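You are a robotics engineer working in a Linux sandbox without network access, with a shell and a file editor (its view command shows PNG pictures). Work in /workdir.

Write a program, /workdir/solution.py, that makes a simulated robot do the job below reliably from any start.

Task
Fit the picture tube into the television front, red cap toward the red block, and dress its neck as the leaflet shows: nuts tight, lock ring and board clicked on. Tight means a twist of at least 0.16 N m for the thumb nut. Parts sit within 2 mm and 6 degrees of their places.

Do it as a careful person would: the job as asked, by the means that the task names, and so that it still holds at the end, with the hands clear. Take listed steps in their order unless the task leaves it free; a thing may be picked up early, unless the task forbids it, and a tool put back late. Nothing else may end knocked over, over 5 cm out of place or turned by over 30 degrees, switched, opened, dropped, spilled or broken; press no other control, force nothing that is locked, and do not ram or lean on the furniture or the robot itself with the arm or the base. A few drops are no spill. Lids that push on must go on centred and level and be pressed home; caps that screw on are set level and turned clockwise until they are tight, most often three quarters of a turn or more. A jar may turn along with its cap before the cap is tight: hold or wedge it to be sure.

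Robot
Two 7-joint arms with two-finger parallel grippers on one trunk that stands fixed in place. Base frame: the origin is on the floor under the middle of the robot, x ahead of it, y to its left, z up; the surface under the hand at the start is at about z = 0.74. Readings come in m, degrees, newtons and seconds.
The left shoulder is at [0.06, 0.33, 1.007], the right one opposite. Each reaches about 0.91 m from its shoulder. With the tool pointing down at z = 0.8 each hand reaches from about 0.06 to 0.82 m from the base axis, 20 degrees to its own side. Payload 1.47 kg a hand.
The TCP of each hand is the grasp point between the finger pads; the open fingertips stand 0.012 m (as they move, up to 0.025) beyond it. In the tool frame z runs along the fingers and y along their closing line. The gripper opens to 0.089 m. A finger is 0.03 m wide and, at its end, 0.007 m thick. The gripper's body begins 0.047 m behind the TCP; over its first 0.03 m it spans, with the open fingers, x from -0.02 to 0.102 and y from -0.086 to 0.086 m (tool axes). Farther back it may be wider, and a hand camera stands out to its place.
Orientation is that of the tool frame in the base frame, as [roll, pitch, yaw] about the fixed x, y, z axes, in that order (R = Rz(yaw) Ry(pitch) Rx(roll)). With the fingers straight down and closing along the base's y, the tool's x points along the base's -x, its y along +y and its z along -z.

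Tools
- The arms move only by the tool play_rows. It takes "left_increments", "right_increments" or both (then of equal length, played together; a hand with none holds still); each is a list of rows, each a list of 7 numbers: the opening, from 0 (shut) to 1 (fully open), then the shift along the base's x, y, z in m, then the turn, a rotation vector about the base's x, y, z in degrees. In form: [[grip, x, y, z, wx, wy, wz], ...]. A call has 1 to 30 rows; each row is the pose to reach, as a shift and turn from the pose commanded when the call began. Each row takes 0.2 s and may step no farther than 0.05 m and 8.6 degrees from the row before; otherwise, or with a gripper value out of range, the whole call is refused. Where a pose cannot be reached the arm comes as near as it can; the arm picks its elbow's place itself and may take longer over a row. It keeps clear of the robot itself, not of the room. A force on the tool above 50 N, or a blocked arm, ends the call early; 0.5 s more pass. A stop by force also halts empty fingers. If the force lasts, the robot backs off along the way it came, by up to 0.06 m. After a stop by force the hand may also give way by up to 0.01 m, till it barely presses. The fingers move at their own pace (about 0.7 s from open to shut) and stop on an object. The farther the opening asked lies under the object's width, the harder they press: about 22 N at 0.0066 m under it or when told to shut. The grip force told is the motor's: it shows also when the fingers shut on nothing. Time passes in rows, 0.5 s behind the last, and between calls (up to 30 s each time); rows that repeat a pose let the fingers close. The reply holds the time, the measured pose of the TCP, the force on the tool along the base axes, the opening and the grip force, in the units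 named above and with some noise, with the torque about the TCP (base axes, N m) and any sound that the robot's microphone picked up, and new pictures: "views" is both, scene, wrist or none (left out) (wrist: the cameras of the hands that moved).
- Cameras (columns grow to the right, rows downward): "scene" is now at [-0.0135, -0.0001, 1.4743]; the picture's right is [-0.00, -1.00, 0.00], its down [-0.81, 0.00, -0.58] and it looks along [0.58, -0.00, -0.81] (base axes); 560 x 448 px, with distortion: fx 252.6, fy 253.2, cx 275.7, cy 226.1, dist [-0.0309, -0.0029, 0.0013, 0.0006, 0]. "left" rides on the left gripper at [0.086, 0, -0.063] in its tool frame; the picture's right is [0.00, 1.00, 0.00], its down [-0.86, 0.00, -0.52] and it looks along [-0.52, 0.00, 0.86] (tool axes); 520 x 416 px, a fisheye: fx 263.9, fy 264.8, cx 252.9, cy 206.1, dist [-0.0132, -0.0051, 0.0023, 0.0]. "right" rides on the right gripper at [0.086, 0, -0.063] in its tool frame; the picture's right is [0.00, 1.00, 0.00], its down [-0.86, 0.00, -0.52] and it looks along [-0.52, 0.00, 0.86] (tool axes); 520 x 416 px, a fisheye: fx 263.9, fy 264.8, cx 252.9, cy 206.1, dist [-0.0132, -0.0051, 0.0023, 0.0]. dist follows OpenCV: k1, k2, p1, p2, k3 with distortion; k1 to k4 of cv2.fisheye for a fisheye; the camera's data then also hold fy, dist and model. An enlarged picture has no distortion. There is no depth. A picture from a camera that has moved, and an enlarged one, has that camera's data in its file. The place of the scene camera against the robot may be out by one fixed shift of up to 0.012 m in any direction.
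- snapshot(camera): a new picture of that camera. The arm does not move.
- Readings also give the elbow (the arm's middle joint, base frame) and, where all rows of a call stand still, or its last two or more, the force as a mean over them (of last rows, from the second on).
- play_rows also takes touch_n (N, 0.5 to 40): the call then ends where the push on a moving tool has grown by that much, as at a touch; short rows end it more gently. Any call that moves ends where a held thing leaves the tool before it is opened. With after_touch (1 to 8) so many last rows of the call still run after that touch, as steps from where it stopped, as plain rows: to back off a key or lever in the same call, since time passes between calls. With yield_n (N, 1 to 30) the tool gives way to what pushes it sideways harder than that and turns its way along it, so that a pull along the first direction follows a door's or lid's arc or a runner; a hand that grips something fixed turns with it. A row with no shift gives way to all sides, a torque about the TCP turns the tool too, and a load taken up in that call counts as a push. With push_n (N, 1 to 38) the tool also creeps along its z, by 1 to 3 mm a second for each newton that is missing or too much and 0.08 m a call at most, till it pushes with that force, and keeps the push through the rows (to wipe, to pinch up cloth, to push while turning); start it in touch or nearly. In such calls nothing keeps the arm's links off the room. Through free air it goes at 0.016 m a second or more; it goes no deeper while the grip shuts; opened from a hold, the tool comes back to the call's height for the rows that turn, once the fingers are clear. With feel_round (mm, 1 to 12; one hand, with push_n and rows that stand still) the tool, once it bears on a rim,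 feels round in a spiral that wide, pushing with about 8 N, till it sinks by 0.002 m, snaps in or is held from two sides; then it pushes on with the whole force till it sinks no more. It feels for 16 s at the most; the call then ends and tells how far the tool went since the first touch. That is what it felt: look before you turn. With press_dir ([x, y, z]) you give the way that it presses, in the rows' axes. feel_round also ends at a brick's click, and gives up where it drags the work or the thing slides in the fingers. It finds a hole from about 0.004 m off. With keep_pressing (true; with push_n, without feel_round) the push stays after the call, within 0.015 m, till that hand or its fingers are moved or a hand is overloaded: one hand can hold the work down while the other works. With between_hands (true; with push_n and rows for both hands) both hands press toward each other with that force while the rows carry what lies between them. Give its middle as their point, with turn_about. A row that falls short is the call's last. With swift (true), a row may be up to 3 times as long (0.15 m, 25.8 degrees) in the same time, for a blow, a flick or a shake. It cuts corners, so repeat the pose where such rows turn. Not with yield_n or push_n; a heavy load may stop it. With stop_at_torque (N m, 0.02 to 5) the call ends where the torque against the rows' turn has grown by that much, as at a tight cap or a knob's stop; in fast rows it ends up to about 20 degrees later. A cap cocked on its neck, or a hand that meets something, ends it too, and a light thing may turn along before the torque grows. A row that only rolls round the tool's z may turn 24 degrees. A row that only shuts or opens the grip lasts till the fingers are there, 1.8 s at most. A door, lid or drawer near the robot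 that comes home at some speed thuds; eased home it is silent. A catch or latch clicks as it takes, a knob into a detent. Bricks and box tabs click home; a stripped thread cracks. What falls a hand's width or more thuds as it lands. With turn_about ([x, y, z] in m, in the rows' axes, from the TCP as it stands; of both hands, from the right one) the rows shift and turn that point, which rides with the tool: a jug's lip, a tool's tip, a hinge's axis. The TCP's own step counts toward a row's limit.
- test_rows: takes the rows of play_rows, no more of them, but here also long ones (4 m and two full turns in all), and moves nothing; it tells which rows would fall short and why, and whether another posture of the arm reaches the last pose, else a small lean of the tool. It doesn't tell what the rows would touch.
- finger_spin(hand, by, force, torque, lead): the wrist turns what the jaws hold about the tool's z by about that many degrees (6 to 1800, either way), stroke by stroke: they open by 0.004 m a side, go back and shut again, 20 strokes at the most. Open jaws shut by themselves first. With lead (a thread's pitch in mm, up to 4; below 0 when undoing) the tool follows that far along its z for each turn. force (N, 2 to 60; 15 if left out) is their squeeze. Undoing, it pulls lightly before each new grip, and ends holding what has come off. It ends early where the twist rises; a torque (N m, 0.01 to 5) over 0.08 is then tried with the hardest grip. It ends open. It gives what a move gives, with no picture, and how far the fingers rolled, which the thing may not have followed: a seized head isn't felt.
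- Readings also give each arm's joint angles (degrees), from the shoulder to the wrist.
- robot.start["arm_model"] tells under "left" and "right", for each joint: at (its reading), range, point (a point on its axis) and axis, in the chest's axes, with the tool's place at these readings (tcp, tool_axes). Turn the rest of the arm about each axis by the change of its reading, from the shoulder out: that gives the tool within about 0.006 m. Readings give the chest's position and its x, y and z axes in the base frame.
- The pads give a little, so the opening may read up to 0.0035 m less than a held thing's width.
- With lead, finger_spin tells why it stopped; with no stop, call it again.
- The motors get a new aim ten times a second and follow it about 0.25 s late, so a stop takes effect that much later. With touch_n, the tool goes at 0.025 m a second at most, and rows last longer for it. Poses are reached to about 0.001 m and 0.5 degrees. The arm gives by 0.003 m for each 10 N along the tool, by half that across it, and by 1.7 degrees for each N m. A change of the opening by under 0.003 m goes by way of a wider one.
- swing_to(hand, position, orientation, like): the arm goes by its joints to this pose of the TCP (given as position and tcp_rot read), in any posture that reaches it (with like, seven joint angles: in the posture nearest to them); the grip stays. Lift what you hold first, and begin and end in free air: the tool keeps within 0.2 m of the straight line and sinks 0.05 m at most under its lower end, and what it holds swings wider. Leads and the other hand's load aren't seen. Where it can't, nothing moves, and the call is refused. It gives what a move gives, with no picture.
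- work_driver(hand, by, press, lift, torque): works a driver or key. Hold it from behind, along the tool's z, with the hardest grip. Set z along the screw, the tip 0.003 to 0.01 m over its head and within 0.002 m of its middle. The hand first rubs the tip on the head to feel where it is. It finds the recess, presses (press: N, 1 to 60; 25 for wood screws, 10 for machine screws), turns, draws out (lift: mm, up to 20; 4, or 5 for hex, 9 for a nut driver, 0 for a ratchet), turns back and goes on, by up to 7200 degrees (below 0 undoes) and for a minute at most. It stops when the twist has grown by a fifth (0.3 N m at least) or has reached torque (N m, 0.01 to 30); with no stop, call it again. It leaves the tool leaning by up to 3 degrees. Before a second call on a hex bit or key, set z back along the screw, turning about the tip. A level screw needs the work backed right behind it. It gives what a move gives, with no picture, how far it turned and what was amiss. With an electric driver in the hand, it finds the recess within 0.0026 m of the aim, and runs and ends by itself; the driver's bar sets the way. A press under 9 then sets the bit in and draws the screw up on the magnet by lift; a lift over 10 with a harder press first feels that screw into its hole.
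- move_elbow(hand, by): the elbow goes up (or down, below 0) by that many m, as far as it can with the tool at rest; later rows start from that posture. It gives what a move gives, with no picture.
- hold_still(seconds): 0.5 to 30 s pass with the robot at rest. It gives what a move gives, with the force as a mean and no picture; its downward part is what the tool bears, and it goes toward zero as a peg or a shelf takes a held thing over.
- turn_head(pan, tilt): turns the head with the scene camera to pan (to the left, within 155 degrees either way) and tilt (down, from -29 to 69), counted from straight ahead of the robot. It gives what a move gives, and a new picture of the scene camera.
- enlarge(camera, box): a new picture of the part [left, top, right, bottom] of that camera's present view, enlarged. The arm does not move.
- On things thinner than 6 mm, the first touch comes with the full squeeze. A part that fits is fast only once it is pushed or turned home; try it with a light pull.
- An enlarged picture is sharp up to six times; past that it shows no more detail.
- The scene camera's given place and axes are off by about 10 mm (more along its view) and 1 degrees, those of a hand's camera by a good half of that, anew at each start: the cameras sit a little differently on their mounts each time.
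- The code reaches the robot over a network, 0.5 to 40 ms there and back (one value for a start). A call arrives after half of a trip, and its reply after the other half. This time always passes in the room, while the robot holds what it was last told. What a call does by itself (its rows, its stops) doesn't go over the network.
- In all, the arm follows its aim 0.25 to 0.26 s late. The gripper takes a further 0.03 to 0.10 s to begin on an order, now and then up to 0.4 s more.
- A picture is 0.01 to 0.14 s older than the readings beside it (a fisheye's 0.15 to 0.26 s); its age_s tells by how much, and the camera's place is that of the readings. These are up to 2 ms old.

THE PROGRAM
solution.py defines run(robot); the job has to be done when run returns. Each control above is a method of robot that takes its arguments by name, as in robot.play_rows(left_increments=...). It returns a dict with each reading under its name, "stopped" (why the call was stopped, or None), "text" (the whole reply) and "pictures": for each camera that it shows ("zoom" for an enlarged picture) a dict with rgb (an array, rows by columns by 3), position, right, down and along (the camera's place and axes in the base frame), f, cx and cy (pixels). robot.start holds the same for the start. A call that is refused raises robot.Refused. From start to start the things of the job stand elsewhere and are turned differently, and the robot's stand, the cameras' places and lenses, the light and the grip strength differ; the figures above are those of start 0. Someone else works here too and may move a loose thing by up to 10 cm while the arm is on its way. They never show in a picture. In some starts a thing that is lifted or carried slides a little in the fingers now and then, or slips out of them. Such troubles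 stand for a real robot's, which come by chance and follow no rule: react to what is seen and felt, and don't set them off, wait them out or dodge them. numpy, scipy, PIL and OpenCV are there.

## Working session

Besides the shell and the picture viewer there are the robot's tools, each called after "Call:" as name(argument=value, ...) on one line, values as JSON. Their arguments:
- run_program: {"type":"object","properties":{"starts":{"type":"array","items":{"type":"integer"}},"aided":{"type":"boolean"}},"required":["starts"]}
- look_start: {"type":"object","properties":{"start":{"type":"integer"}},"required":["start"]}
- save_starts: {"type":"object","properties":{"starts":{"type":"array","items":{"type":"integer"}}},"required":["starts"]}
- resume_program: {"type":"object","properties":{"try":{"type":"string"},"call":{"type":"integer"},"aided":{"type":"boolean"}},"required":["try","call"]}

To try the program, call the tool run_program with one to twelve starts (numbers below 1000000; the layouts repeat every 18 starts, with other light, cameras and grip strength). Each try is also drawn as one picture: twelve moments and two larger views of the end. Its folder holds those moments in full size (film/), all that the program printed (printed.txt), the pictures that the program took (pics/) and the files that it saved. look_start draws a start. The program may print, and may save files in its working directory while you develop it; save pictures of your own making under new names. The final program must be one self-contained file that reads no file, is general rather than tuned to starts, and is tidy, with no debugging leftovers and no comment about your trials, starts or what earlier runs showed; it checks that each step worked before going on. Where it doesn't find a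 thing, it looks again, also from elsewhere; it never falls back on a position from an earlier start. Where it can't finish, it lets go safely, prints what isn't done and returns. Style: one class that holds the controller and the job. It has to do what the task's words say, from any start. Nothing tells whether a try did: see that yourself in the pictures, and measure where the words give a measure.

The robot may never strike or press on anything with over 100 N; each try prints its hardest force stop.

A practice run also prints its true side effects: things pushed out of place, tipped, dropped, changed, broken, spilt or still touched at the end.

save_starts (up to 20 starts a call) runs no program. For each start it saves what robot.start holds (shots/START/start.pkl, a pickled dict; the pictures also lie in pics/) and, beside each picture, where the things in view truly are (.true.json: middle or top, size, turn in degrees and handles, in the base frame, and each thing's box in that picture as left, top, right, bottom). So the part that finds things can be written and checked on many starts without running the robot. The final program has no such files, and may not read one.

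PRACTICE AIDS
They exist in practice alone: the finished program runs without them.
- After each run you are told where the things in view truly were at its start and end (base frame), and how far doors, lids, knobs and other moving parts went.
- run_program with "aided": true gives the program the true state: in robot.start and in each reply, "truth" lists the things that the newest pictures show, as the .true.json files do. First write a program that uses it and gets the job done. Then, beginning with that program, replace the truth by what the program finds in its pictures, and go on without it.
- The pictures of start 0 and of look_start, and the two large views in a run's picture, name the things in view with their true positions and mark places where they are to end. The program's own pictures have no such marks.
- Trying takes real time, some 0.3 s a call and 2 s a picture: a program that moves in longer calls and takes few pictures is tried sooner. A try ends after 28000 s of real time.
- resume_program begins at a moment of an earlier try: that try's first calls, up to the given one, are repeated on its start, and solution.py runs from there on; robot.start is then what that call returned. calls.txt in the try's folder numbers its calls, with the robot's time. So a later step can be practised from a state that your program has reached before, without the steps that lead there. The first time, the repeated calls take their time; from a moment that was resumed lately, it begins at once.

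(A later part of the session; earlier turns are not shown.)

```bash
cd /workdir && cat src/10_head.py src/20_parts.py src/30_see.py
```

```text
"""Assembles the television: tube, thumb nuts, coil, yoke, rings, lock ring and board.

Poses are 4x4 matrices in the base frame, in metres. Shapes are given in millimetres, in a frame at the
foot of each part: x along the long side of the television, -y toward the red block, z up.
"""
from contextlib import suppress
from functools import cache
from itertools import chain, islice, pairwise, product
from types import SimpleNamespace

import cv2
import numpy as np
from scipy.spatial.transform import Rotation

MM = 0.001
UP = np.array([0.0, 0.0, 1.0])
FLIP = np.diag([1.0, -1.0, -1.0, 1.0])
CORNERS = ((1, 1), (-1, -1), (-1, 1), (1, -1))
inv = np.linalg.inv
norm = np.linalg.norm


def frame(x=0.0, y=0.0, z=0.0, yaw=0.0, pitch=0.0, roll=0.0):
    pose = np.eye(4)
    pose[:3, :3] = Rotation.from_euler("ZYX", [yaw, pitch, roll], degrees=True).as_matrix()
    pose[:3, 3] = x, y, z
    return pose


def shifted(pose, x=0.0, y=0.0, z=0.0):
    pose = pose.copy()
    pose[:3, 3] += x, y, z
    return pose


def apply(pose, points):
    return (np.reshape(points, (-1, 3)) @ pose[:3, :3].T + pose[:3, 3]).reshape(np.shape(points))


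def wrap(angle):
    return (angle + 180.0) % 360.0 - 180.0


def heading(vector):
    return np.degrees(np.arctan2(vector[1], vector[0]))


def tilt(pose):
    return np.degrees(np.arccos(min(1.0, abs(pose[2, 2]))))


def turn_vector(pose):
    return Rotation.from_matrix(pose[:3, :3]).as_rotvec(degrees=True)


def gap(pose, other):
    """How far two poses are apart, in mm and in degrees."""
    return norm(pose[:3, 3] - other[:3, 3]) / MM, norm(turn_vector(pose @ inv(other)))


def between(start, goal, step=40.0, turn=8.0, spin=None):
    """Poses from start to goal, at most step (mm) and turn (degrees) apart, easing in and out.

    spin is the turn about the vertical, where it is not to go the shortest way.
    """
    if spin is None:
        spin = wrap(heading(goal[:, 0]) - heading(start[:, 0]))
    slant = turn_vector(inv(frame(yaw=spin) @ start) @ goal)
    count = int(np.ceil(max(gap(start, goal)[0] / step, (abs(spin) + norm(slant)) / turn, 0.01)))
    shares = np.cumsum([0.5] + [1.0] * (count - 1) + [0.5]) / count
    poses = []
    for share in shares:
        pose = frame(yaw=spin * share) @ start
        pose[:3, :3] = pose[:3, :3] @ Rotation.from_rotvec(slant * share, degrees=True).as_matrix()
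        pose[:3, 3] = start[:3, 3] + share * (goal[:3, 3] - start[:3, 3])
        poses.append(pose)
    return poses


def finger_length(opening):
    """How far (mm) the fingertips stand beyond the TCP; they swing on an arc."""
    return np.sqrt(55 ** 2 - (opening / 2 - 9) ** 2) - 30.7


def camera_pose(picture):
    pose = frame(*picture["position"])
    pose[:3, :3] = Rotation.from_matrix(np.transpose([picture[axis] for axis in ("right", "down", "along")])).as_matrix()
    return pose


def unit(vectors):
    return vectors / np.maximum(norm(vectors, axis=-1, keepdims=True), 1e-12)


def line(start, end, top, bottom=None, radius=0.0, step=4.0):
    """Samples of a straight edge that has the material on its left.

    A row holds a point, the tangent, the depth of the wall under the point, and the radius of a round rod.
    """
    start, end = np.array(start, float), np.array(end, float)
    count = max(1, round(norm(end - start) / step))
    rows = np.zeros((count, 8))
    rows[:, :2] = start + (end - start) * ((np.arange(count) + 0.5) / count)[:, None]
    rows[:, 2:] = top, *unit(end - start), 0.0, 0.0 if bottom is None else top - bottom, radius
    return rows


def arc(radius, top, bottom=None, centre=(0, 0), span=(0, 360), step=3.0):
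    """Samples of a round edge; a span that runs backward makes it the edge of a hole."""
    count = max(6, round(radius * np.radians(abs(span[1] - span[0])) / step))
    angles = np.radians(span[0] + (span[1] - span[0]) * (np.arange(count) + 0.5) / count)
    way = np.sign(span[1] - span[0])
    rows = np.zeros((count, 8))
    rows[:, :2] = centre + radius * np.c_[np.cos(angles), np.sin(angles)]
    rows[:, 3:5] = way * np.c_[-np.sin(angles), np.cos(angles)]
    rows[:, 2], rows[:, 6] = top, 0.0 if bottom is None else top - bottom
    return rows


def hole(radius, top, bottom=None, centre=(0, 0), step=3.0):
    return arc(radius, top, bottom, centre, (360, 0), step)


def sides(half_x, half_y, corner, top, bottom=None, inward=False, step=4.0):
    """The four straight sides of a rectangle, without its corners."""
    x, y = half_x - corner, half_y - corner
    ends = [((-x, -half_y), (x, -half_y)), ((half_x, -y), (half_x, y)),
            ((x, half_y), (-x, half_y)), ((-half_x, y), (-half_x, -y))]
    return np.vstack([line(*(pair[::-1] if inward else pair), top, bottom, step=step) for pair in ends])


def shank(radius, bottom, top):
    """The two outlines of an upright cylinder."""
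    return np.array([[0, 0, z, 0, 0, 1, 0, side * radius] for z in np.arange(bottom, top, 3.0) for side in (1, -1)])


def mirrored(rows):
    """A quarter of a shape, repeated in all four quadrants."""
    return np.vstack([rows * [x, y, 1, y, x, 1, 1, 1] for x, y in CORNERS])


def path(corners, top, bottom=None, radius=0.0, step=4.0):
    return np.vstack([line(a, b, top, bottom, radius, step) for a, b in zip(corners, corners[1:])])


def spots(top, *places):
    return np.array([[x, y, top, 1, 0, 0, 0, 0] for x, y in places], float)


def project(view, points):
    local = apply(inv(view.pose), points)
    return view.centre + view.focal * local[..., :2] / np.maximum(local[..., 2:], MM)


def sample(image, pixels):
    pixels = pixels.astype(np.float32)
    return cv2.remap(image, pixels[..., 0], pixels[..., 1], cv2.INTER_LINEAR, borderMode=cv2.BORDER_REPLICATE)


def disc(radius):
    return cv2.getStructuringElement(cv2.MORPH_ELLIPSE, (2 * round(radius) + 1,) * 2)


def nudged(pose, change):
    """The pose after a shift (mm) and a turn (degrees) about its own origin, both along the base axes."""
    pose = shifted(pose, *change[:3] * MM)
    pose[:3, :3] = Rotation.from_rotvec(change[3:6], degrees=True).as_matrix() @ pose[:3, :3]
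    return pose


def solve(errors, axes, rounds=5):
    """Robust least squares: the change that makes the errors small, made up of axes of the size to be expected."""
    amount = np.zeros(len(axes))
    for _ in range(rounds):
        error = errors(amount @ axes)
        slopes = np.array([errors(amount @ axes + 1e-3 * axis) - error for axis in axes]) / 1e-3
        weighted = slopes / (1 + error ** 2)
        amount -= np.linalg.solve(weighted @ slopes.T + np.eye(len(axes)), weighted @ error + amount)
    return amount @ axes


def part(name, edges, paint, symmetry, solids=(), girths=(), **handling):
    """A kind of part.

    edges, paint (coloured patches) and solids (radius and top of what hides edges) tell how it looks;
    symmetry is the turn that maps its outline on itself, 0 if it is round. Of the handling, width is where
    the fingers hold it, hold the place of the fingertips, yaws and leans the ways the hand may stand, fits
    the turn between equally good seats, entry the height over the front from which it is lowered, press
    the force that seats it, rest the height at which it waits over the mat, drop how far over its seat it is
    let go, play how far aside it may come down, and standoff the room under the fingers when it is looked at.
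    A part that can topple also has tints (all its colours), girths (radius and height of the circles that
    complete its body) and waist (the height at which it is gripped when it lies askew).
    """
    edges = np.vstack(edges)
    body = np.vstack([edges, edges - edges[:, 6:7] * np.eye(8)[2]] + [arc(*girth, step=1.5) for girth in girths])[:, :3]
    radius = norm(edges[:, :2], axis=1).max()
    usual = dict(yaws=range(0, 360, 30), leans=(0, -8, 8), fits=symmetry or 30, entry=NECK_TOP, press=4.0,
                 rest=0.0, drop=0.0, play=0.0, standoff=25.0, snaps=False, bright=False, tints=set(),
                 reaches=(max(1.5, radius / 35), 1.5, 1.0, 0.6, 0.4))
    height = max([edges[:, 2].max()] + [top for _, top in solids])
    return SimpleNamespace(name=name, edges=edges, paint=paint, symmetry=symmetry, solids=solids, body=body,
                           radius=radius, height=height, **usual | handling)


def magnet(colour):
    tab = np.vstack([line((27.3, 0), (27.3, 3.2), 3, 0, step=1.6), line((27, 3.5), (21, 3.5), 3, 0, step=1.6)])
    return part(f"{colour} ring",
                [mirrored(tab), mirrored(arc(20.45, 3, 0, span=(13, 90), step=2)), hole(14.6, 3, 0, step=2)],
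                [(colour, arc(17.5, 3)), (colour, spots(3, (24, 0), (-24, 0)))], 180,
                width=40.9, hold=(0, 0, -2.5), yaws=(0, 180), rest=8.0, drop=5.5, tints={colour}, waist=1.5)


def on_neck(kind, height):
    """A kind of part as it looks at that height on the neck, which hides some of it."""
    if kind.entry < NECK_TOP or kind is BOARD:
        return kind
    neck = [(11, NECK_TOP - 10 - height)] + [(14, SLEEVE_TOP - height)] * (kind.rest > 0)
    return SimpleNamespace(**vars(kind) | {"solids": [*kind.solids, *neck]})


NECK_TOP = 189.0
STUDS = [(82.0 * x, 66.0 * y) for x, y in CORNERS]
RIM_EDGES = [sides(105, 87.5, 16, 14.2, 0), sides(101, 83.5, 12, 14.2, 3.2, inward=True)]
WINDOW = sides(56, 43, 14, 3.1, 0, inward=True)
BLOCK = ("red", line((-26, -73), (26, -73), 14))
WIRE = [(10, -47.9), (19, -47.9), (42.1, -46), (58.2, -33.2), (60.5, -14), (60.5, 0)]
DODECAGON = [(11.5 * np.cos(a), 11.5 * np.sin(a)) for a in np.radians(np.arange(15, 376, 30))]
TRACES = np.vstack([line(a, b, 14, step=1.5) for a, b in [
    ((5, -19.8), (-20, -19.8)), ((8.5, -25.3), (17.5, -16)), ((17.7, -15), (17.7, -2)), ((20.3, -14), (20.3, 1)),
    ((6, 20), (6, 14)), ((9.9, 14), (9.9, 20)), ((11, 20), (11, 14)), ((15, 14), (15, 20)), ((-16.6, 8), (-16.6, 0))]])

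RIM = part("television front", RIM_EDGES, [BLOCK, ("pale", sides(103, 85.5, 16, 14))], 360,
           solids=[(13, NECK_TOP), (30, 70), (52, 36)], bright=True)
FRONT = part("television front",
             [*RIM_EDGES, WINDOW] + [arc(7.9, 24.2, centre=stud) for stud in STUDS],
             [BLOCK, ("pale", sides(80, 55, 10, 3, step=10))], 360, tints={"black"})
SILHOUETTE = part("television front", [RIM_EDGES[0], WINDOW], [], 360,
                  reaches=(16, 12, 8, 5, 3))
TUBE = part("picture tube",
            [mirrored(np.vstack([hole(4.05, 22.8, 20.6, STUDS[0], 2), arc(9.4, 22.8, 20.6, STUDS[0], (-60, 140), 2),
                                 line((66.3, 43), (78.3, 52.7), 22.8, 20.6), line((72.3, 68.5), (56.3, 55.6), 22.8, 20.6),
                                 line((64, 0), (64, 16), 30.3), line((24, 51.55), (0, 51.55), 30.3),
                                 line((54.9, 16), (54.9, 0), 30.3), line((0, 42.4), (24, 42.4), 30.3)])),
             shank(11.15, 100, 172)],
            [("red", spots(52, (0, -37), (4, -37), (-4, -37))), ("dark", sides(46, 34, 16, 36, step=8))], 360,
            solids=[(6, 185), (11, 178), (22, 90), (36, 60)],
            width=22.4, hold=(0, 0, 133), leans=(0,), entry=24.0, press=8.0)
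NUT = part("thumb nut", [path(DODECAGON, 20, 9, step=1.2), hole(3.4, 20, step=1)], [("yellow", arc(7.3, 20))], 30,
           width=22.4, hold=(0, 0, 8), leans=(0,), entry=35.0, press=2.5,
           tints={"yellow", "green"}, girths=[(7.5, 0), (7.5, 3)], waist=14.5)
COIL = part("coil",
            [mirrored(path(way, 3.5, radius=-3.12)) for way in (WIRE, WIRE[::-1])]
            + [sides(8.9, 5.9, 1.5, 17.3, step=2) + [0, 50.4, 0, 0, 0, 0, 0, 0]],
            [("dark", mirrored(path(WIRE, 3.5))), ("pale", spots(17.3, (0, 50), (5, 50), (-5, 50)))], 360,
            width=18.2, hold=(0, 58, 8.5), yaws=(90, 270), leans=(0, 7, -8, 9, 11, -16, 16, -24, 24),
            entry=NECK_TOP + 1, play=26.0, standoff=140.0)
YOKE = part("yoke", [arc(14.15, 67.1, step=2), hole(11.6, 68, step=2), arc(22.45, 40, 37, step=2),
                     shank(14.25, 44, 66), arc(28.2, 0.3)],
            [("copper", arc(26, 7)), ("pale", arc(18.5, 40))], 0, solids=[(13.8, 67), (22, 37)],
            width=28.5, hold=(0, 0, 48), leans=(0, -8, -14), press=7.0,
            tints={"copper", "red", "yellow", "grey", "black"}, girths=[(21, 12), (19, 30), (14.2, 50)], waist=59.0)
YOKE_ON_SIDE = part("yoke", [path([(-34, -30), (-22, -23), (5, -22), (5, -15), (34, -15), (34, 15), (5, 15), (5, 22),
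                                   (-22, 23), (-34, 30)], 24)],
                    [("pale", spots(24, *product((14, 21, 28), (-8, 0, 8)))),
                     ("copper", spots(24, *product((-30, -24), (-16, -8, 0, 8, 16))))], 360)
MAGNETS = [magnet(colour) for colour in ("purple", "red", "blue")]
SPACER = part("spacer", [arc(19.48, 3, 0, step=2), hole(14.6, 3, 0, step=2)], [("yellow", arc(17, 3))], 0,
              width=38.9, hold=(0, 0, -2.5), rest=8.0, drop=4.0, tints={"yellow", "green"}, waist=1.5)
PEG = part("peg", [arc(17, 8, 0), arc(9, 8)], [], 0, tints={"black"})
LOCK = part("lock ring", [arc(18.75, 12.9, 0, step=2), hole(11.6, 12.9, 6, step=2)], [("dark", arc(15.2, 13))], 0,
            width=38.0, hold=(0, 0, 3.5), press=12.0, snaps=True, tints={"black"}, girths=[(14.6, 0)], waist=6.5)
BOARD = part("board", [sides(26, 26, 3, 14, 12.4, step=2), sides(12, 12, 2, 27, step=2)],
             [("green", sides(21, 21, 0, 14)), ("pale", sides(8, 8, 0, 27))], 90, solids=[(14, 26)],
             width=26.1, hold=(0, 0, 17), yaws=range(0, 360, 90), fits=360, press=16.0, snaps=True)

# The leaflet: each part with the place of its foot in the front's frame.
STEPS = ([(TUBE, (0, 0, 4))] + [(NUT, (*stud, 32)) for stud in STUDS] + [(COIL, (0, 0, 34)), (YOKE, (0, 0, 78))]
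         + [(MAGNETS[layer // 2], (0, 0, 118 + 3 * layer)) for layer in range(6)]
         + [(SPACER, (0, 0, 136)), (LOCK, (0, 0, 140)), (BOARD, (0, 0, 180))])
SLEEVE_TOP = 145.0
FREE_RUN = 2120.0  # degrees that a thumb nut turns with hardly any twist
HOVER = 10.0
STEEP = 27.0  # degrees of lean from which the wrist comes down among the things

HANDS = {"left": 1, "right": -1}
FULL_OPENING = 89.0
TABLE = 0.74
MAT = 7.0
WORKSPACE = ((0.18, 0.9), (-0.66, 0.72))
HUES = {"mat": (-0.55, -0.22), "red": (1.3, -0.05), "blue": (-0.6, 0.75), "purple": (0.55, 0.85),
        "yellow": (0.22, -1.3), "green": (-0.45, -0.95), "grey": (0.03, -0.05), "copper": (0.85, -1.0)}
# Twist, lean and roll of the hand in degrees, and how far it stands aside in mm.
CALIBRATION_VIEWS = ((0, -22, 0, 0), (-100, 0, 0, 45), (0, 0, 20, 0), (100, 0, 0, -45), (20, 0, -20, 0))
# The ways a pose may change in a fit: each row is a shift (mm) and a turn (degrees) of the size to be expected.
FREE = np.diag([20, 20, 10, 10, 10, 20.0])
LEVEL = FREE[[0, 1, 5]]


class TelevisionAssembler:
    """Controls both arms and carries out the leaflet."""

    def __init__(self, robot):
        self.robot = robot
        self.state = robot.start
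        self.lens = dict(robot.start["pictures"])
        self.aim = {hand: self.tool(hand) for hand in HANDS}
< truncated lines 307-415 >
...the picture shows within reach (pixels) of it."""
        points, tangents, on_top = self.contour(view, kind, pose, reach)
        if len(points) < 10:
            return None
        pixels = project(view, apply(pose, points))
        along = unit(project(view, apply(pose, points + 1e-4 * tangents)) - pixels)
        normals = along[:, ::-1] * [1, -1]
        steps = np.arange(-reach - 1, reach + 1.01, 0.5)
        across = pixels[:, None] + steps[:, None] * normals[:, None]
        profile = np.mean([sample(view.rgb, across + side * along[:, None]) for side in (-2, 0, 2)], axis=0)
        slope = norm(profile[:, 2:] - profile[:, :-2], axis=2)
        peaks = (slope[:, 1:-1] > slope[:, :-2]) & (slope[:, 1:-1] >= slope[:, 2:])
        if kind.bright:
            peaks[on_top] &= (profile[on_top, 3:-1] - profile[on_top, 1:-3]).sum(2) > 0
        ranked = peaks * slope[:, 1:-1] * np.exp(-0.5 * (steps[2:-2] / reach) ** 2)
        best, rows = ranked.argmax(1), np.arange(len(points))
        before, peak, after = (slope[rows, best + k] for k in range(3))
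        offset = steps[best + 2] + np.clip((before - after) / np.minimum(before - 2 * peak + after, -1e-6), -1, 1) / 4
        contrast = ranked.max(1) / (profile.mean((1, 2)) + 25)
        return SimpleNamespace(points=points, pixels=pixels + offset[:, None] * normals, normals=normals,
                               offset=offset, weight=np.clip((contrast - 0.03) / 0.1, 0, 1))

    @staticmethod
    def misfit(view, pose, pairs):
        return pairs.weight * ((project(view, apply(pose, pairs.points)) - pairs.pixels) * pairs.normals).sum(1)

    def fit(self, view, kind, pose, freedom, widen=1.0):
        """Draws a pose onto the edges in the picture. Returns it, and the share of the contour that agrees."""
        freedom = freedom * [1, 1, 1, 1, 1, kind.symmetry > 0]
        pixel = norm(pose[:3, 3] - view.pose[:3, 3]) / view.focal / MM
        for reach in np.clip(np.array(kind.reaches) / pixel, 2, 10 if kind.paint else 40) * np.linspace(widen, 1, 5):
            pairs = self.match(view, kind, pose, reach)
            if pairs is None:
                return pose, 0.0
            pose = nudged(pose, solve(lambda change: self.misfit(view, nudged(pose, change), pairs) * 3 / reach, freedom))
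        agreeing = np.abs(self.misfit(view, pose, pairs)) < pairs.weight * max(1.0, 0.25 / pixel)
        return pose, np.mean(agreeing & (pairs.weight > 0.2))

    def refine(self, view, kind, pose, freedom, tries):
        """The best of many fits, each begun a little off the best so far: parallel edges mislead a single one."""
        best = self.fit(view, kind, pose, freedom)
        size = np.repeat([2.0, min(5.0, 120 / kind.radius)], 3) * [1, 1, 1, 1, 1, kind.symmetry > 0]
        for index, jolt in enumerate(np.random.default_rng(0).normal(size=(tries, len(freedom)))):
            if best[1] > 0.92:
                break
            start = nudged(best[0] if index % 3 else pose, jolt @ unit(freedom) * size)
            widen = 2.5 if kind is COIL and index % 2 else 1.0
            best = max(best, self.fit(view, kind, start, freedom, widen), key=lambda fit: fit[1])
        return self.fit(view, kind, best[0], freedom)

    @staticmethod
    def colours(rgb, whole):
        """Where a picture has each of the colours that parts are told by; the whole view sets the brightness."""
        tone = np.log(rgb + 10)
        red, blue = tone[..., 0] - tone[..., 1], tone[..., 2] - tone[..., 1]
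        nearest = np.argmin([(red - hue[0]) ** 2 + (blue - hue[1]) ** 2 for hue in HUES.values()], axis=0)
        masks = {name: nearest == index for index, name in enumerate(HUES)}
        bright = rgb.max(-1) / (np.median(whole[::4, ::4].max(-1)) + 1)
        dark = (bright < 0.7) & (masks["grey"] | masks["mat"])
        return masks | {"dark": dark, "black": dark & masks["grey"] | (bright < 0.3), "pale": (bright > 0.6) & masks["grey"]}

    def scan(self, view, kind, pose, reach, turn, cell):
        """Scores every place within reach (mm) and turn (degrees) of a pose, by edge directions and colours.

        Returns the best score for each cell of a grid about the pose, and the turn that gave it.
        """
        cells, border = np.int32(np.broadcast_to(reach, 2) / cell), int((kind.radius + 8) / cell) + 3
        steps = [np.arange(-count - border, count + border + 1) * cell for count in cells]
        grid = np.stack(np.meshgrid(*steps, 0.0, indexing="ij"), axis=-1)[:, :, 0]
        blur = 0.4 * cell * MM * view.focal / norm(pose[:3, 3] - view.pose[:3, 3])
        image = cv2.GaussianBlur(view.rgb, (0, 0), max(blur, 0.3))

        @cache
        def layer(height):
            points = apply(pose, (grid + height * UP) * MM)
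            return sample(image, project(view, points)), self.visible(view, points)

        def soften(values, height):
            return cv2.GaussianBlur(np.float32(values * layer(height)[1]), (0, 0), 0.6)

        terms = []
        edges = kind.edges[kind.edges[:, 5] == 0]
        edges = edges[::max(1, len(edges) // 70)]
        edges[:, :3] += edges[:, 7:] * np.cross(edges[:, 3:6], UP)
        for height in np.unique(edges[:, 2]):
            dx, dy = np.gradient(np.log(layer(height)[0] + 20), axis=(0, 1))
            total = (dx ** 2 + dy ** 2).sum(-1) + 0.012
            maps = [soften(each.sum(-1) / total, height) for each in (dy ** 2 - dx ** 2, -2 * dx * dy)]
            terms.append((edges[edges[:, 2] == height], maps, 1 / len(edges)))
        for index, (name, rows) in enumerate(kind.paint):
            maps = [soften(self.colours(layer(rows[0, 2])[0], view.rgb)[name], rows[0, 2])]
            terms.append((rows, maps, 1 / len(rows) / len(kind.paint)))
            if index == 0:
                around = arc(kind.radius + 8, 0, step=kind.radius / 2)
                terms.append((around, maps, -0.6 / len(around)))

        size = 2 * cells + 1
        best, turns = np.full(size, -1.0, np.float32), np.zeros(size)
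        turn = min(turn, kind.symmetry / 2)
        for angle in np.linspace(-turn, turn, 1 + 2 * round(np.radians(turn) * kind.radius / cell / 1.5)):
            score, spin = np.zeros_like(best), frame(yaw=angle)
            for rows, maps, weight in terms:
                corners = np.rint(apply(spin, rows[:, :3])[:, :2] / cell).astype(int) + border
                doubled = 2 * (np.arctan2(rows[:, 4], rows[:, 3]) + np.radians(angle))
                gains = np.c_[np.cos(doubled), np.sin(doubled)] if len(maps) == 2 else np.ones((len(rows), 1))
                for (i, j), gain in zip(corners, np.float32(weight * gains)):
                    for values, factor in zip(maps, gain):
                        score += factor * values[i:i + size[0], j:j + size[1]]
            turns[score > best] = angle
            best = np.maximum(best, score)
        return best, turns

    def detect(self, view, kind, pose, reach, turn=180, cell=None, count=1):
        """The likeliest places of a kind of part near a pose, best first, each with its score (up to 2)."""
        cell = cell or max(kind.radius / 24, np.max(reach) / 350)
        scores, turns = self.scan(view, kind, pose, reach, turn, cell)
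        found = []
        for _ in range(count):
            i, j = np.unravel_index(scores.argmax(), scores.shape)
            x, y = (np.array([i, j]) - np.array(scores.shape) // 2) * cell * MM
            found.append((pose @ frame(x, y, 0, turns[i, j]), float(scores[i, j])))
            cv2.circle(scores, (int(j), int(i)), int(1.5 * kind.radius / cell), -1, -1)
        return found

    def measure(self, view, kind, guess, expected, least_share):
        """The pose of a part near a guess, or None. It keeps its height and slant unless the picture differs.

        Where the part is expected, as in the fingers or in its seat, a poorer view of it will do.
        The half-hidden rings on the neck merge with one another, so only a very good fit overrules theirs.
        """
        level = frame(*guess[:3, 3], heading(guess[:, 0]))
        pose, score = self.detect(view, kind, *((guess, 9, 15) if expected else (level, 28, 180)))[0]
        if kind.radius > 40:
            pose, _ = self.detect(view, kind, pose, kind.radius / 12, 5, kind.radius / 80)[0]
        kept, kept_share = self.refine(view, kind, pose, LEVEL, 12)
        if expected:
            unmoved = self.fit(view, kind, guess, LEVEL)
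            kept, kept_share = unmoved if unmoved[1] > kept_share - 0.03 else (kept, kept_share)
        free, free_share = self.refine(view, kind, kept, FREE, 90 if kind is COIL else 20)
        if kind.rest and free_share < 0.85:
            # At the wrong height the narrow tabs of a ring are easily missed, so its turn is searched for anew.
            again = self.refine(view, kind, self.detect(view, kind, free, 2, 45)[0][0], FREE, 20)
            free, free_share = max((free, free_share), again, key=lambda fit: fit[1])
        differs = abs((inv(kept) @ free)[2, 3]) > 0.8 * MM or tilt(inv(kept) @ free) > 45 / kind.radius
        needed = max(kept_share + 0.03, 0.8 if kind.rest and kind.solids else 0.0)
        pose, share = (free, free_share) if differs and free_share > needed else (kept, kept_share)
        self.note(view, kind, guess, score, kept, kept_share, free, free_share, pose)
        recognised = score > (0.9 if kind.rest else 0.7) and share > least_share
        return pose if (share > 0.42 if expected else recognised) else None

    def look(self, hand, kind, guess, expected=False, least_share=0.5):
        """Takes a picture with the hand's camera and measures a part in it."""
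        view = self.photograph(hand, apply(guess, kind.edges[:, :3] * MM), 9 if expected else 28)
        pose = self.measure(view, kind, guess, expected, least_share)
        return pose if expected or pose is None else self.orient(view, kind, pose)

    def orient(self, view, kind, pose):
        """The outlines of board and coil fit in several ways; the printed traces and the clip tell which is right."""
        step, clue = (90, self.traces) if kind is BOARD else (180 if kind is COIL else 360, self.wire_gap)
        return max((pose @ frame(yaw=yaw) for yaw in range(0, 360, step)), key=lambda way: clue(view, way))

    @staticmethod
    def wire_gap(view, pose):
        """How clearly the coil's black wire is broken where a pose has the clip."""
        across = np.array([[(x, y, 3.5) for y in range(41, 56)] for x in range(-10, 11, 2)]) * MM
        return sample(view.rgb, project(view, apply(pose, across))).max(-1).min(1).max()

    @staticmethod
    def traces(view, pose):
        """How well the board's printed traces agree with a pose."""
        outward = np.cross(TRACES[:, 3:6], UP)
        points = TRACES[:, :3] + np.array([-0.7, 0.5])[:, None, None] * outward
        on, beside = np.log(sample(view.rgb, project(view, apply(pose, points * MM)))[..., 1] + 10)
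        return np.clip(on - beside, -0.1, 0.1).mean()

    def stencil(self, view, thing):
        """A map of what in a view may belong to the thing: 1 in its own colours, down to -1 on the bare mat."""
        masks = self.colours(view.rgb, view.rgb)
        own = np.any([masks[tint] for tint in thing.kind.tints], axis=0)
        green = view.rgb[..., 1] - view.rgb[..., 0]
        green = np.clip(green / max(5.0, np.median(np.r_[green[masks["mat"]], 0])) * 4 - 0.6, 0, 1)
        stencil = np.float32(np.select([own, masks["grey"] | masks["mat"]], [1, 0.7 - 1.7 * green], -0.2))
        for kind, pose in self.standing(thing):
            outline = apply(pose, kind.body * 1.05 * MM)
            if (apply(inv(view.pose), outline)[:, 2] > 0.05).all():
                hull = cv2.convexHull(np.int32(project(view, outline)))
                covered = cv2.fillConvexPoly(np.zeros(own.shape, np.uint8), hull, 1) > 0
                limit = np.where(own, 0.2 if kind.tints & thing.kind.tints else 1, -0.2)
                stencil[covered] = np.minimum(stencil, limit)[covered]
        stencil[[0, -1]] = stencil[:, [0, -1]] = -0.5
        return stencil

    def triangulate(self, views, thing):
        """The pose, upright or not, in which a thing best fits into its colours in all the views; or None.

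        A crowd of random poses climbs toward better ones in ever finer steps, and the worse half drops out.
        """
        kind, random = thing.kind, np.random.default_rng(0)
        middle = kind.height / 2 * UP
        body = (random.permutation(kind.body)[:110] - middle) * MM
        stencils = [self.stencil(view, thing) for view in views]
        guess = apply(thing.pose, middle * MM)
        scales = [MM * view.focal / norm(guess - view.pose[:3, 3]) for view in views]
        turns = Rotation.random(2048, random).as_matrix()
        places = guess + random.uniform(-1, 1, (len(turns), 3)) * [0.035, 0.035, 0.015]

        def rate(turns, places):
            points = body @ turns.transpose(0, 2, 1) + places[:, None]
            shown = 0.0
            for view, image in zip(views, maps):
                face_on = np.abs(turns[:, :, 2] @ unit(guess - view.pose[:3, 3])) if kind.rest else 1.0
                shown += sample(image, project(view, points)).mean(1) * np.minimum(1, 0.5 + face_on) / len(views)
            lowest = (points[..., 2].min(1) - self.front[2, 3]) / MM
            afloat = np.minimum(np.minimum(abs(lowest), abs(lowest + MAT)), 2) + 10 * np.maximum(0, -MAT - lowest)
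            return shown - 0.005 * afloat - 1.5 * norm(places - guess, axis=1)

        for step in np.geomspace(5, 0.25, 7):
            maps = [cv2.GaussianBlur(cv2.dilate(stencil, disc((0.5 * step + 0.5) * scale)), (0, 0), 0.4 * step * scale)
                    for stencil, scale in zip(stencils, scales)]
            scores = rate(turns, places)
            for _ in range(int(12 + 8 / step)):
                jolts = random.normal(size=(2, len(turns), 3)) * step * random.choice([0.3, 1, 3], (2, len(turns), 1))
                new_turns = Rotation.from_rotvec(jolts[0] / kind.radius).as_matrix() @ turns
                new_turns[random.random(len(turns)) < 0.1] *= [1, -1, -1]
                new_places = places + 0.5 * jolts[1] * MM
                new_scores = rate(new_turns, new_places)
                better = new_scores > scores
                turns[better], places[better], scores[better] = new_turns[better], new_places[better], new_scores[better]
            best = np.argsort(-scores)[:len(scores) // 2]
            turns, places, scores = turns[best], places[best], scores[best]
        pose = frame(*places[0])
        pose[:3, :3] = turns[0]
        pose = pose @ (FLIP if kind.rest and pose[2, 2] < 0 else np.eye(4)) @ frame(*-middle * MM)
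        self.note_triangulation(views, thing, pose, scores[0])
        outline = apply(pose, kind.body[None] * MM)
        coloured = np.mean([sample(stencil, project(view, outline)) > 0.85 for stencil, view in zip(stencils, views)])
        return pose if scores[0] > 0.48 and coloured > 0.15 else None
```

```bash
cd /workdir && sed -n 1,125p src/30_see.py
```

```text
class TelevisionAssembler:
    """Controls both arms and carries out the leaflet."""

    def __init__(self, robot):
        self.robot = robot
        self.state = robot.start
        self.lens = dict(robot.start["pictures"])
        self.aim = {hand: self.tool(hand) for hand in HANDS}
        self.opening = dict.fromkeys(HANDS, FULL_OPENING)
        self.mount = {hand: inv(self.tool(hand)) @ camera_pose(self.lens[hand]) for hand in HANDS}
        self.stated_mount = dict(self.mount)
        self.shoulder = {hand: np.add(self.state["chest position"], [0.06, 0.33 * side, 0])
                         for hand, side in HANDS.items()}
        self.todo = list(STEPS)
        self.front = frame(z=TABLE)
        self.neck = np.zeros(3)
        self.mat = None
        self.scene_shift = np.zeros(3)
        self.loose, self.fitted, self.pegs, self.letdowns = [], [], [], []
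        self.load = None
        self.busy = None
        self.clicked = False
        self.searches = 0

    # ---- Measuring parts in pictures

    def enlarge(self, camera, pose, points):
        """A sharp, undistorted picture of the points, by a camera that stands at pose."""
        lens = self.lens[camera]
        local = apply(inv(pose), points)
        off_axis = norm(local[:, :2], axis=1)
        angle = np.arctan2(off_axis, local[:, 2])
        distance = angle if lens.get("model") == "fisheye" else np.tan(np.minimum(angle, 1.3))
        pixels = [lens["cx"], lens["cy"]] + lens["f"] * unit(local[:, :2]) * distance[:, None]
        size = np.array(np.shape(lens["rgb"])[1::-1])
        low, high = np.clip(pixels.min(0) - 4, 0, size), np.clip(pixels.max(0) + 4, 0, size)
        half = np.maximum((high - low) / 2, 44)
        middle = np.clip((low + high) / 2, half, size - half)
        box = [int(edge) for edge in (*(middle - half), *(middle + half))]
        return self.robot.enlarge(camera=camera, box=box)["pictures"]["zoom"]

    def photograph(self, hand, points, margin):
        """The hand camera's view of the points, with a margin (mm) round them."""
        tool = self.tool(hand)
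        points = np.vstack([points + np.array([x, y, 0]) * margin * MM for x, y in CORNERS])
        picture = self.enlarge(hand, tool @ self.mount[hand], points)
        tool[:3, :3] = (camera_pose(picture) @ inv(self.stated_mount[hand]))[:3, :3]
        return SimpleNamespace(rgb=cv2.GaussianBlur(np.float32(picture["rgb"]), (0, 0), 0.8), focal=picture["f"],
                               centre=np.array([picture["cx"], picture["cy"]]), pose=tool @ self.mount[hand],
                               tool=tool, opening=self.width(hand))

    def overview(self):
        """The whole workspace, put together from enlargements of the scene camera as if it looked straight down."""
        for hand in HANDS:
            self.park(hand)
        self.state = self.robot.turn_head(pan=0, tilt=55)
        stated = camera_pose(self.state["pictures"]["scene"])
        (near, far), (right, left) = WORKSPACE
        view = SimpleNamespace(pose=frame(*stated[:3, 3] + self.scene_shift, -90) @ FLIP, focal=760.0,
                               centre=np.zeros(2), tool=None)
        view.centre = -project(view, [far, left, TABLE])
        width, height = np.int32(project(view, [near, right, TABLE]))
        canvas = np.zeros((height, width, 3), np.uint8)
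        to_ray = view.pose[:3, :3] @ inv([[view.focal, 0, view.centre[0]], [0, view.focal, view.centre[1]], [0, 0, 1]])
        for xs in pairwise(np.linspace(near, far, 3)):
            for ys in pairwise(np.linspace(right, left, 4)):
                tile = self.enlarge("scene", stated, np.array([[x, y, TABLE] for x in xs for y in ys]))
                to_pixel = [[tile["f"], 0, tile["cx"]], [0, tile["f"], tile["cy"]], [0, 0, 1]] @ camera_pose(tile)[:3, :3].T
                cv2.warpPerspective(np.array(tile["rgb"], np.uint8), to_pixel @ to_ray, (width, height), canvas,
                                    cv2.INTER_LINEAR | cv2.WARP_INVERSE_MAP, cv2.BORDER_TRANSPARENT)
        view.rgb = np.float32(canvas)
        return view

    @staticmethod
    def hand_boxes(opening):
        """The hand as boxes in the tool frame (mm), two corners each; the fingers come first."""
        half = opening / 2
        finger = [[(-15, half, -30), (15, half + 8, 24)], [(-9, half, -30), (9, half + 15, 12)],
                  [(-16, half, -47), (16, half + 24, -14)], [(-10, 0, -100), (10, half + 42, -47)]]
        body = [[(-24, -42, -125), (24, 42, -47)], [(-56, -16, -125), (0, 16, -80)],
                [(0, -22, -125), (112, 22, -60)], [(-48, -48, -300), (48, 48, -135)]]
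        return np.sort(np.vstack([finger, np.array(finger) * [1, -1, 1], body]), axis=1)

    def visible(self, view, points):
        """Which points lie in the picture and not behind a finger."""
        pixels = project(view, points)
        seen = ((pixels > 4) & (pixels < np.array(view.rgb.shape[1::-1]) - 5)).all(-1)
        if view.tool is not None:
            eye = apply(inv(view.tool), view.pose[:3, 3]) / MM
            sight = apply(inv(view.tool), points) / MM - eye + 1e-9
            for low, high in self.hand_boxes(view.opening - 0.6)[:9]:
                ends = np.stack([(low - eye) / sight, (high - eye) / sight])
                enters, leaves = ends.min(0).max(-1), ends.max(0).min(-1)
                seen &= (enters > leaves) | (enters > 1) | (leaves < 0)
        return seen

    def contour(self, view, kind, pose, reach):
        """The points (m, in the part's frame) where a part shows a clear edge, their tangents, and which are on top."""
        eye = apply(inv(pose), view.pose[:3, 3]) / MM
        points, tangents, drop, rod = np.split(kind.edges, [3, 6, 7], axis=1)
        points = points + rod * unit(np.cross(tangents, eye - points))
        facing = (np.cross(tangents, UP) * unit(eye - points)).sum(1)
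        wall = facing * drop[:, 0] * view.focal / norm(eye - points, axis=1)
        wide = wall > (0.7 if kind is SILHOUETTE else 1.5 * reach + 1)
        top = (wide & (kind is not SILHOUETTE)) | (wall < 0.7)
        points = np.vstack([points[top], (points - drop * UP)[wide]])
        tangents = np.vstack([tangents[top], tangents[wide]])
        seen = self.visible(view, apply(pose, points * MM))
        sight = eye - points
        for radius, height in kind.solids:
            way = sight[:, :2] * ((height - points[:, 2]) / sight[:, 2])[:, None]
            along = np.clip(-(points[:, :2] * way).sum(1) / ((way ** 2).sum(1) + 1e-9), 0, 1)
            seen &= (norm(points[:, :2] + along[:, None] * way, axis=1) > radius) | (points[:, 2] > height - 0.5)
        return points[seen] * MM, tangents[seen], np.arange(len(points))[seen] < top.sum()

    def match(self, view, kind, pose, reach):
        """Pairs the contour with the edges that the picture shows within reach (pixels) of it."""
        points, tangents, on_top = self.contour(view, kind, pose, reach)
        if len(points) < 10:
            return None
        pixels = project(view, apply(pose, points))
        along = unit(project(view, apply(pose, points + 1e-4 * tangents)) - pixels)
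        normals = along[:, ::-1] * [1, -1]
```

```bash
cd /workdir && cat src/40_move.py
```

```text
    # ---- Moving the hands

    def tool(self, hand):
        return frame(*self.state[f"{hand}_position"], *self.state[f"{hand}_tcp_rot"][::-1])

    def width(self, hand):
        return self.state[f"{hand}_grip_width"] / MM

    def play(self, hand, poses, **options):
        """Leads a hand through the poses. Returns why it stopped early, or None."""
        longest = np.array([49, 8.5]) * (3 if options.get("swift") else 1)
        poses = [pose for start, goal in pairwise([self.aim[hand], *poses])
                 for pose in ([goal] if all(gap(start, goal) < longest) else between(start, goal))]
        for first in range(0, len(poses), 30):
            batch, start = poses[first:first + 30], self.aim[hand]
            rows, turned = [], np.zeros(3)
            for pose in batch:
                turn = turn_vector(pose @ inv(start))
                turned = min(turn, turn - 360 * unit(turn), key=lambda each: norm(each - turned))
                rows.append(np.r_[self.opening[hand] / FULL_OPENING, pose[:3, 3] - start[:3, 3], turned].tolist())
            self.state = self.robot.play_rows(**{f"{hand}_increments": rows}, **options)
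            self.clicked |= any(sound in str(self.state.get("heard")) for sound in ("snap", "click"))
            distance, angle = gap(self.tool(hand), batch[-1])
            if self.state["stopped"] or distance > 10 or angle > 4:
                self.aim[hand] = self.tool(hand)
                return self.state["stopped"] or "the arm fell short"
            self.aim[hand] = batch[-1]
        return None

    def move(self, hand, goal, step=10.0, rest=0, **options):
        return self.play(hand, between(self.aim[hand], goal, step, 5.0) + [goal] * rest, **options)

    def set_grip(self, hand, opening):
        self.opening[hand] = min(opening, FULL_OPENING)
        self.play(hand, [self.aim[hand]] * (3 if opening == 0 else 1))

    def descend(self, hand, goals, force):
        """Goes slowly through the goals until the tool is pushed back with that force. Returns whether it was."""
        self.aim[hand] = self.tool(hand)
        last_stretch = shifted(goals[-1], z=min(0.006, (self.aim[hand][2, 3] - goals[-1][2, 3]) / 2))
        stops = [self.aim[hand], *goals[:-1], last_stretch]
        poses = [pose for start, goal in pairwise(stops) for pose in between(start, goal, 2.5, 2.0)]
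        return bool(self.play(hand, poses + between(last_stretch, goals[-1], 1.0) + [goals[-1]], touch_n=force))

    def rise(self, hand, height, step):
        """Lifts the tool to that height: straight up at first, then inward as far as the arm's reach demands."""
        start = self.aim[hand]
        lift = max(0.0, height - start[2, 3])
        middle, top = (self.within_reach(hand, shifted(start, z=share * lift), 5) for share in (0.6, 1.0))
        self.play(hand, between(start, middle, step)[:-1] + between(middle, top, step) + [top] * 2)

    def twist(self, hand, pose):
        """How far the camera's side is turned from facing away from the shoulder; the last joint follows this."""
        return wrap(heading(pose[:, 0]) - heading(pose[:3, 3] - self.shoulder[hand]))

    def spare_reach(self, hand, pose):
        """How much farther out (mm) the arm could hold this pose."""
        wrist = pose[:3, 3] - 0.247 * pose[:3, 2] - self.shoulder[hand]
        return (np.sqrt(max(0.649 ** 2 - wrist[2] ** 2, 0)) + 0.076 - norm(wrist[:2])) / MM

    def within_reach(self, hand, pose, spare=8.0):
        outward = unit(pose[:2, 3] - self.shoulder[hand][:2])
        return shifted(pose, *outward * min(0, self.spare_reach(hand, pose) - spare) * MM)

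    def standing(self, without):
        """The kind and pose of everything that stands on the table."""
        return ([(FRONT, self.front)] + [(thing.kind, thing.pose) for thing in self.loose if thing is not without]
                + [(kind, self.front @ seat) for kind, seat in self.fitted] + [(PEG, peg) for peg in self.pegs])

    def obstacles(self, without=None):
        """Points on all that stands on the table, but for the parts on the neck, which hold the next ones."""
        things = [(kind, pose) for kind, pose in self.standing(without) if not self.is_on_neck(pose)]
        shapes = [np.vstack([kind.edges[::3]] + [arc(radius, z, step=6) for radius, top in kind.solids
                                                 for z in np.arange(top, top / 2, -12)]) for kind, _ in things]
        return np.vstack([apply(pose, shape[:, :3] * MM) for shape, (_, pose) in zip(shapes, things)])

    def room(self, pose, boxes, obstacles):
        """The room (mm) that boxes in the tool frame leave to the obstacles, and to the leaflet behind the mat."""
        nearby = norm(obstacles[:, :2] - pose[:2, 3] + 0.12 * pose[:2, 2], axis=1) < 0.22
        local = apply(inv(pose), obstacles[nearby]) / MM
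        outside = np.maximum(boxes[:, :1] - local, local - boxes[:, 1:])
        distance = norm(np.maximum(outside, 0), axis=-1) + np.minimum(outside.max(-1), 0)
        corners = apply(pose, np.stack([boxes[:, pick, range(3)] for pick in product((0, 1), repeat=3)]) * MM)
        height = corners[..., 2] - self.front[2, 3]
        behind = np.maximum(self.mat[:, 0].max() + 0.02 + 0.25 * height - corners[..., 0], height - 0.28)
        return distance.min(initial=100), behind.min() / MM

    def park(self, hand):
        home = frame(0.3, 0.47 * HANDS[hand], TABLE + 0.33) @ FLIP
        if gap(self.aim[hand], home)[0] > 20:
            self.travel(hand, home)

    def lift_elbow(self, hand):
        """Brings up an elbow that has swung aside, toward the walls and the ends of the joints."""
        if abs(self.state[f"{hand}_joint angles"][4]) > 22 and tilt(self.aim[hand]) < STEEP:
            self.state = self.robot.move_elbow(hand=hand, by=0.3)

    def travel(self, hand, goal):
        """Goes up, across at a height that clears everything, and down to the goal. Returns why it stopped."""
        self.lift_elbow(hand)
        start = self.aim[hand]
        wrist = self.state[f"{hand}_joint angles"][6] * HANDS[hand]
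        bearing = [heading(pose[:3, 3] - self.shoulder[hand]) for pose in (start, goal)]
        spin = self.twist(hand, goal) - wrist - wrap(self.twist(hand, start) - wrist) + bearing[1] - bearing[0]
        boxes = self.hand_boxes(max(self.opening[hand], self.width(hand)))
        if self.load and self.load.hand == hand:
            shape = self.load.thing.kind.edges[:, :3]
            points = apply(self.load.pose, np.vstack([shape, shape * [1, 1, 0]]) * MM) / MM
            boxes = np.vstack([boxes, [[points.min(0), points.max(0)]]])
        obstacles = self.obstacles(self.load and self.load.thing)
        ends = [frame(*pose[:3, 3] + 0.04 * UP, heading(pose[:, 0])) @ FLIP if tilt(pose) > STEEP else pose
                for pose in (start, goal)]
        lowest = max(pose[2, 3] for pose in ends)
        for height in np.arange(lowest, max(lowest, TABLE + 0.33) + 0.02, 0.02):
            up, over = (self.within_reach(hand, shifted(pose, z=height - pose[2, 3])) for pose in ends)
            across = [self.within_reach(hand, pose) for pose in between(up, over, spin=spin)]
            if self.mat is None or all(min(self.room(pose, boxes, obstacles)) > 16 for pose in across):
                break
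        rise = between(start, up, 25.0) if gap(start, up)[0] > 2 else []
        sink = between(over, goal, 25.0) if gap(over, goal)[0] > 2 else []
        return self.play(hand, rise + across + sink + [goal] * 3)

    def go(self, hand, goal):
        """Takes a hand to the goal, with the other one out of its way."""
        for other in HANDS.keys() - {hand}:
            self.park(other)
        self.busy = hand
        return self.travel(hand, goal)

    # ---- Choosing hand and grip

    @staticmethod
    def grip(kind, yaw, lean):
        """The pose of the tool in the frame of the part that it holds."""
        return frame(*np.array(kind.hold) * MM, yaw, lean) @ frame(z=finger_length(kind.width) * MM) @ FLIP

    @staticmethod
    def fingertips(pose, kind):
        """The height of the lowest corner of the fingertips when they are shut on a part."""
        corners = [(15 * x, (kind.width / 2 + 7) * y, finger_length(kind.width)) for x, y in CORNERS]
        return apply(pose, np.array(corners) * MM)[:, 2].min()

    def can_lean(self, hand, pose):
        """Whether a steep pose keeps the wrist bent, over the mat, and the forearm away from the neck."""
        wrist = pose[:2, 3] - 0.247 * pose[:2, 2]
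        arm = wrist - self.shoulder[hand][:2]
        return (norm(arm) > 0.3 and pose[:2, 2] @ unit(arm) < 2 * (norm(arm) - 0.27) and self.inside_mat(wrist) > -0.06
                and norm(wrist - 0.06 * unit(arm) - self.front[:2, 3]) > 0.22 * np.sin(np.radians(tilt(pose))))

    def strain(self, hand, pose, boxes, obstacles, least_room):
        """How awkward a pose is: infinite if the arm cannot hold it, or with less than least_room (mm)."""
        spare, twist = self.spare_reach(hand, pose), abs(self.twist(hand, pose))
        if spare < 8 or twist > 150 or tilt(pose) > STEEP and not self.can_lean(hand, pose):
            return np.inf
        room, behind = self.room(pose, boxes, obstacles)
        if room < least_room:
            return np.inf
        return max(0, 35 - spare) / 15 + (twist / 130) ** 4 + max(0, 14 - room) / 3 + max(0, 10 - behind) / 15

    def best_move(self, thing, start, goals, lift):
        """The easiest way for one hand to take a thing from start to one of the goals, coming from lift (mm) above."""
        kind, obstacles = thing.kind, self.obstacles(thing)
        boxes = self.hand_boxes(kind.width + 16)
        best = SimpleNamespace(cost=np.inf)
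        for lean, hand, yaw in product(kind.leans, HANDS, kind.yaws):
            grip = self.grip(kind, yaw, lean)
            turn = abs(self.twist(hand, start @ grip) - self.twist(hand, self.aim[hand]))
            cost = abs(lean) / 8 + max(0, abs(lean) - 14) + turn / 500 + 0.5 * (hand != self.busy)
            if cost < best.cost:
                cost += self.strain(hand, start @ grip, boxes, obstacles, -np.inf)
            for index, goal in enumerate(goals):
                spare = self.spare_reach(hand, shifted(goal @ grip, z=lift * MM)) + kind.play
                if cost < best.cost and spare > 5:
                    total = (cost + max(0, 20 - spare) / 8 + self.strain(hand, goal @ grip, boxes, obstacles, 0)
                             + abs(self.twist(hand, goal @ grip) - self.twist(hand, start @ grip)) / 500)
                    if total < best.cost:
                        best = SimpleNamespace(cost=total, hand=hand, grip=grip, goal=goal, index=index)
        return best

    def inside_mat(self, place):
        return cv2.pointPolygonTest(np.float32(self.mat), place.tolist(), True)

    def at_leaflet(self, pose):
        """Whether a pose lies behind the mat, where the leaflet stands with its pictures of the parts."""
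        ahead, aside = pose[:2, 3] - self.mat.mean(0)
        return ahead > 0 and abs(aside) < 0.3 and self.inside_mat(pose[:2, 3]) < -0.005

    def on_mat(self, kind, place):
        """Whether a part would lie flat on the mat there, clear of the television."""
        return bool(self.inside_mat(place) > (0.5 * kind.radius + 10) * MM and norm(place - self.front[:2, 3]) > 0.12
                    and not self.in_front(frame(*place)))

    def free_spots(self, thing, near):
        """Poses in which a thing could be set down on the mat, nearest first."""
        kind, obstacles = thing.kind, self.obstacles(thing)[:, :2]
        places = np.array(list(product(*(np.arange(low, high, 0.025) for low, high in zip(self.mat.min(0), self.mat.max(0))))))
        for place in sorted(places, key=lambda place: norm(place - near)):
            nearby = obstacles[norm(obstacles - place, axis=1) < (kind.radius + 30) * MM]
            if self.on_mat(kind, place) and (norm(nearby - place, axis=1) > 0.045).all():
                for yaw in range(0, kind.fits, 45):
                    spot = frame(*place, self.front[2, 3], yaw)
                    outline = apply(spot, kind.edges[::4, :3] * MM)[:, None, :2]
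                    if norm(outline - nearby, axis=-1).min(initial=1) > 0.015:
                        yield spot

    def plan(self, thing, seats):
        """How to move a thing to one of its seats, or else to a spot from which that can be done; or None."""
        lift = thing.kind.entry + HOVER - thing.kind.drop - seats[0][2, 3] / MM
        goals = [shifted(self.front @ seat, z=thing.kind.drop * MM) for seat in seats]
        direct, moves = self.best_move(thing, thing.pose, goals, lift), []
        if direct.cost < np.inf:
            direct.seat = seats[direct.index]
            moves.append(direct)
        for spot in islice(self.free_spots(thing, self.front[:2, 3] * [0.7, 0.5]), 600):
            if direct.cost < 12 or len(moves) == 25:
                break
            move = self.best_move(thing, thing.pose, [spot], HOVER)
            if move.cost < np.inf:
                move.cost, move.seat = move.cost + self.best_move(thing, spot, goals, lift).cost, None
                moves += [move] if move.cost < np.inf else []
        return min(moves, key=lambda move: move.cost, default=None)

    def footing(self, thing, tool, lean):
        """The spot that a thing gripped askew would stand on once the hand has that lean, in the tool frame.

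        Also returns how far (mm) it would fall there, because the fingertips touch down first.
        """
        kind, leaning = thing.kind, frame(pitch=lean) @ FLIP
        carried = leaning @ inv(tool) @ thing.pose
        lowest = apply(carried, kind.body * MM)[:, 2].min()
        fall = max(0.0, lowest - self.fingertips(leaning, kind))
        return inv(leaning) @ frame(*apply(carried, kind.waist * MM * UP)[:2], lowest - fall), fall / MM

    def plan_righting(self, thing, tried, least_room):
        """A grip on a thing that lies askew, and the lean of the hand that then has it upright; or None.

        What one turn cannot set on its foot is laid on its side first.
        """
        kind, obstacles, axis = thing.kind, self.obstacles(thing), thing.pose[:3, 2]
        body, waist = apply(thing.pose, kind.body * MM), apply(thing.pose, kind.waist * MM * UP)
        girth = body[np.abs(kind.body[:, 2] - kind.waist) < 10] - waist
        off_mat = body[:, 2].min() < self.front[2, 3] - MAT / 2 * MM
        ground = self.front[2, 3] + (0.6 + 3.2 * self.in_front(thing.pose) - MAT * off_mat) * MM
        best = SimpleNamespace(cost=np.inf)
        for lean, yaw in product((0, 15, 30, -15, -30), range(0, 360, 10)):
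            stand = frame(*waist, yaw, lean) @ FLIP
            x, skew, z = axis @ stand[:3, :3]
            wanted = wrap(heading((-z, -x)) + np.array([0, 90, -90]))
            ends = np.clip(wanted, -62, 30)
            shortfall = np.abs(wanted - ends) / (12 if kind.rest else 4)
            efforts = np.where(shortfall < 4, shortfall + np.abs(ends) / 60 + [0, 15, 15], np.inf)
            width, end = 2 * np.abs(girth @ stand[:3, 1]).max() / MM, ends[efforts.argmin()]
            effort = (efforts.min() + 10 * abs(skew) + abs(lean) / 30 + (width - kind.width) / 6
                      + sum(5 for other in tried if gap(stand, other)[1] < 15))
            if abs(skew) > 0.18 or effort > best.cost:
                continue
            boxes = np.vstack([self.hand_boxes(width), self.hand_boxes(width + 10)])
            for aside, depth in product((0, -4, 4, -8, 8), (8, 5, 3, 1)):
                tool = stand @ frame(aside * MM, 0, (depth - finger_length(width)) * MM)
                tool = shifted(tool, z=max(0.0, ground - self.fingertips(tool, kind)))
                across, _, beyond = apply(inv(tool), waist) / MM
                overlap = finger_length(width) - beyond
                cost = effort + (across / 7) ** 2 + 5 / max(overlap + 1, 0.1) + self.footing(thing, tool, end)[1] / 4
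                for hand in HANDS:
                    total = cost + self.strain(hand, tool, boxes, obstacles, least_room) if cost < best.cost else np.inf
                    if total < best.cost and overlap > 0:
                        best = SimpleNamespace(cost=total, hand=hand, tool=tool, width=width, lean=end)
        return best if best.cost < np.inf else None
```

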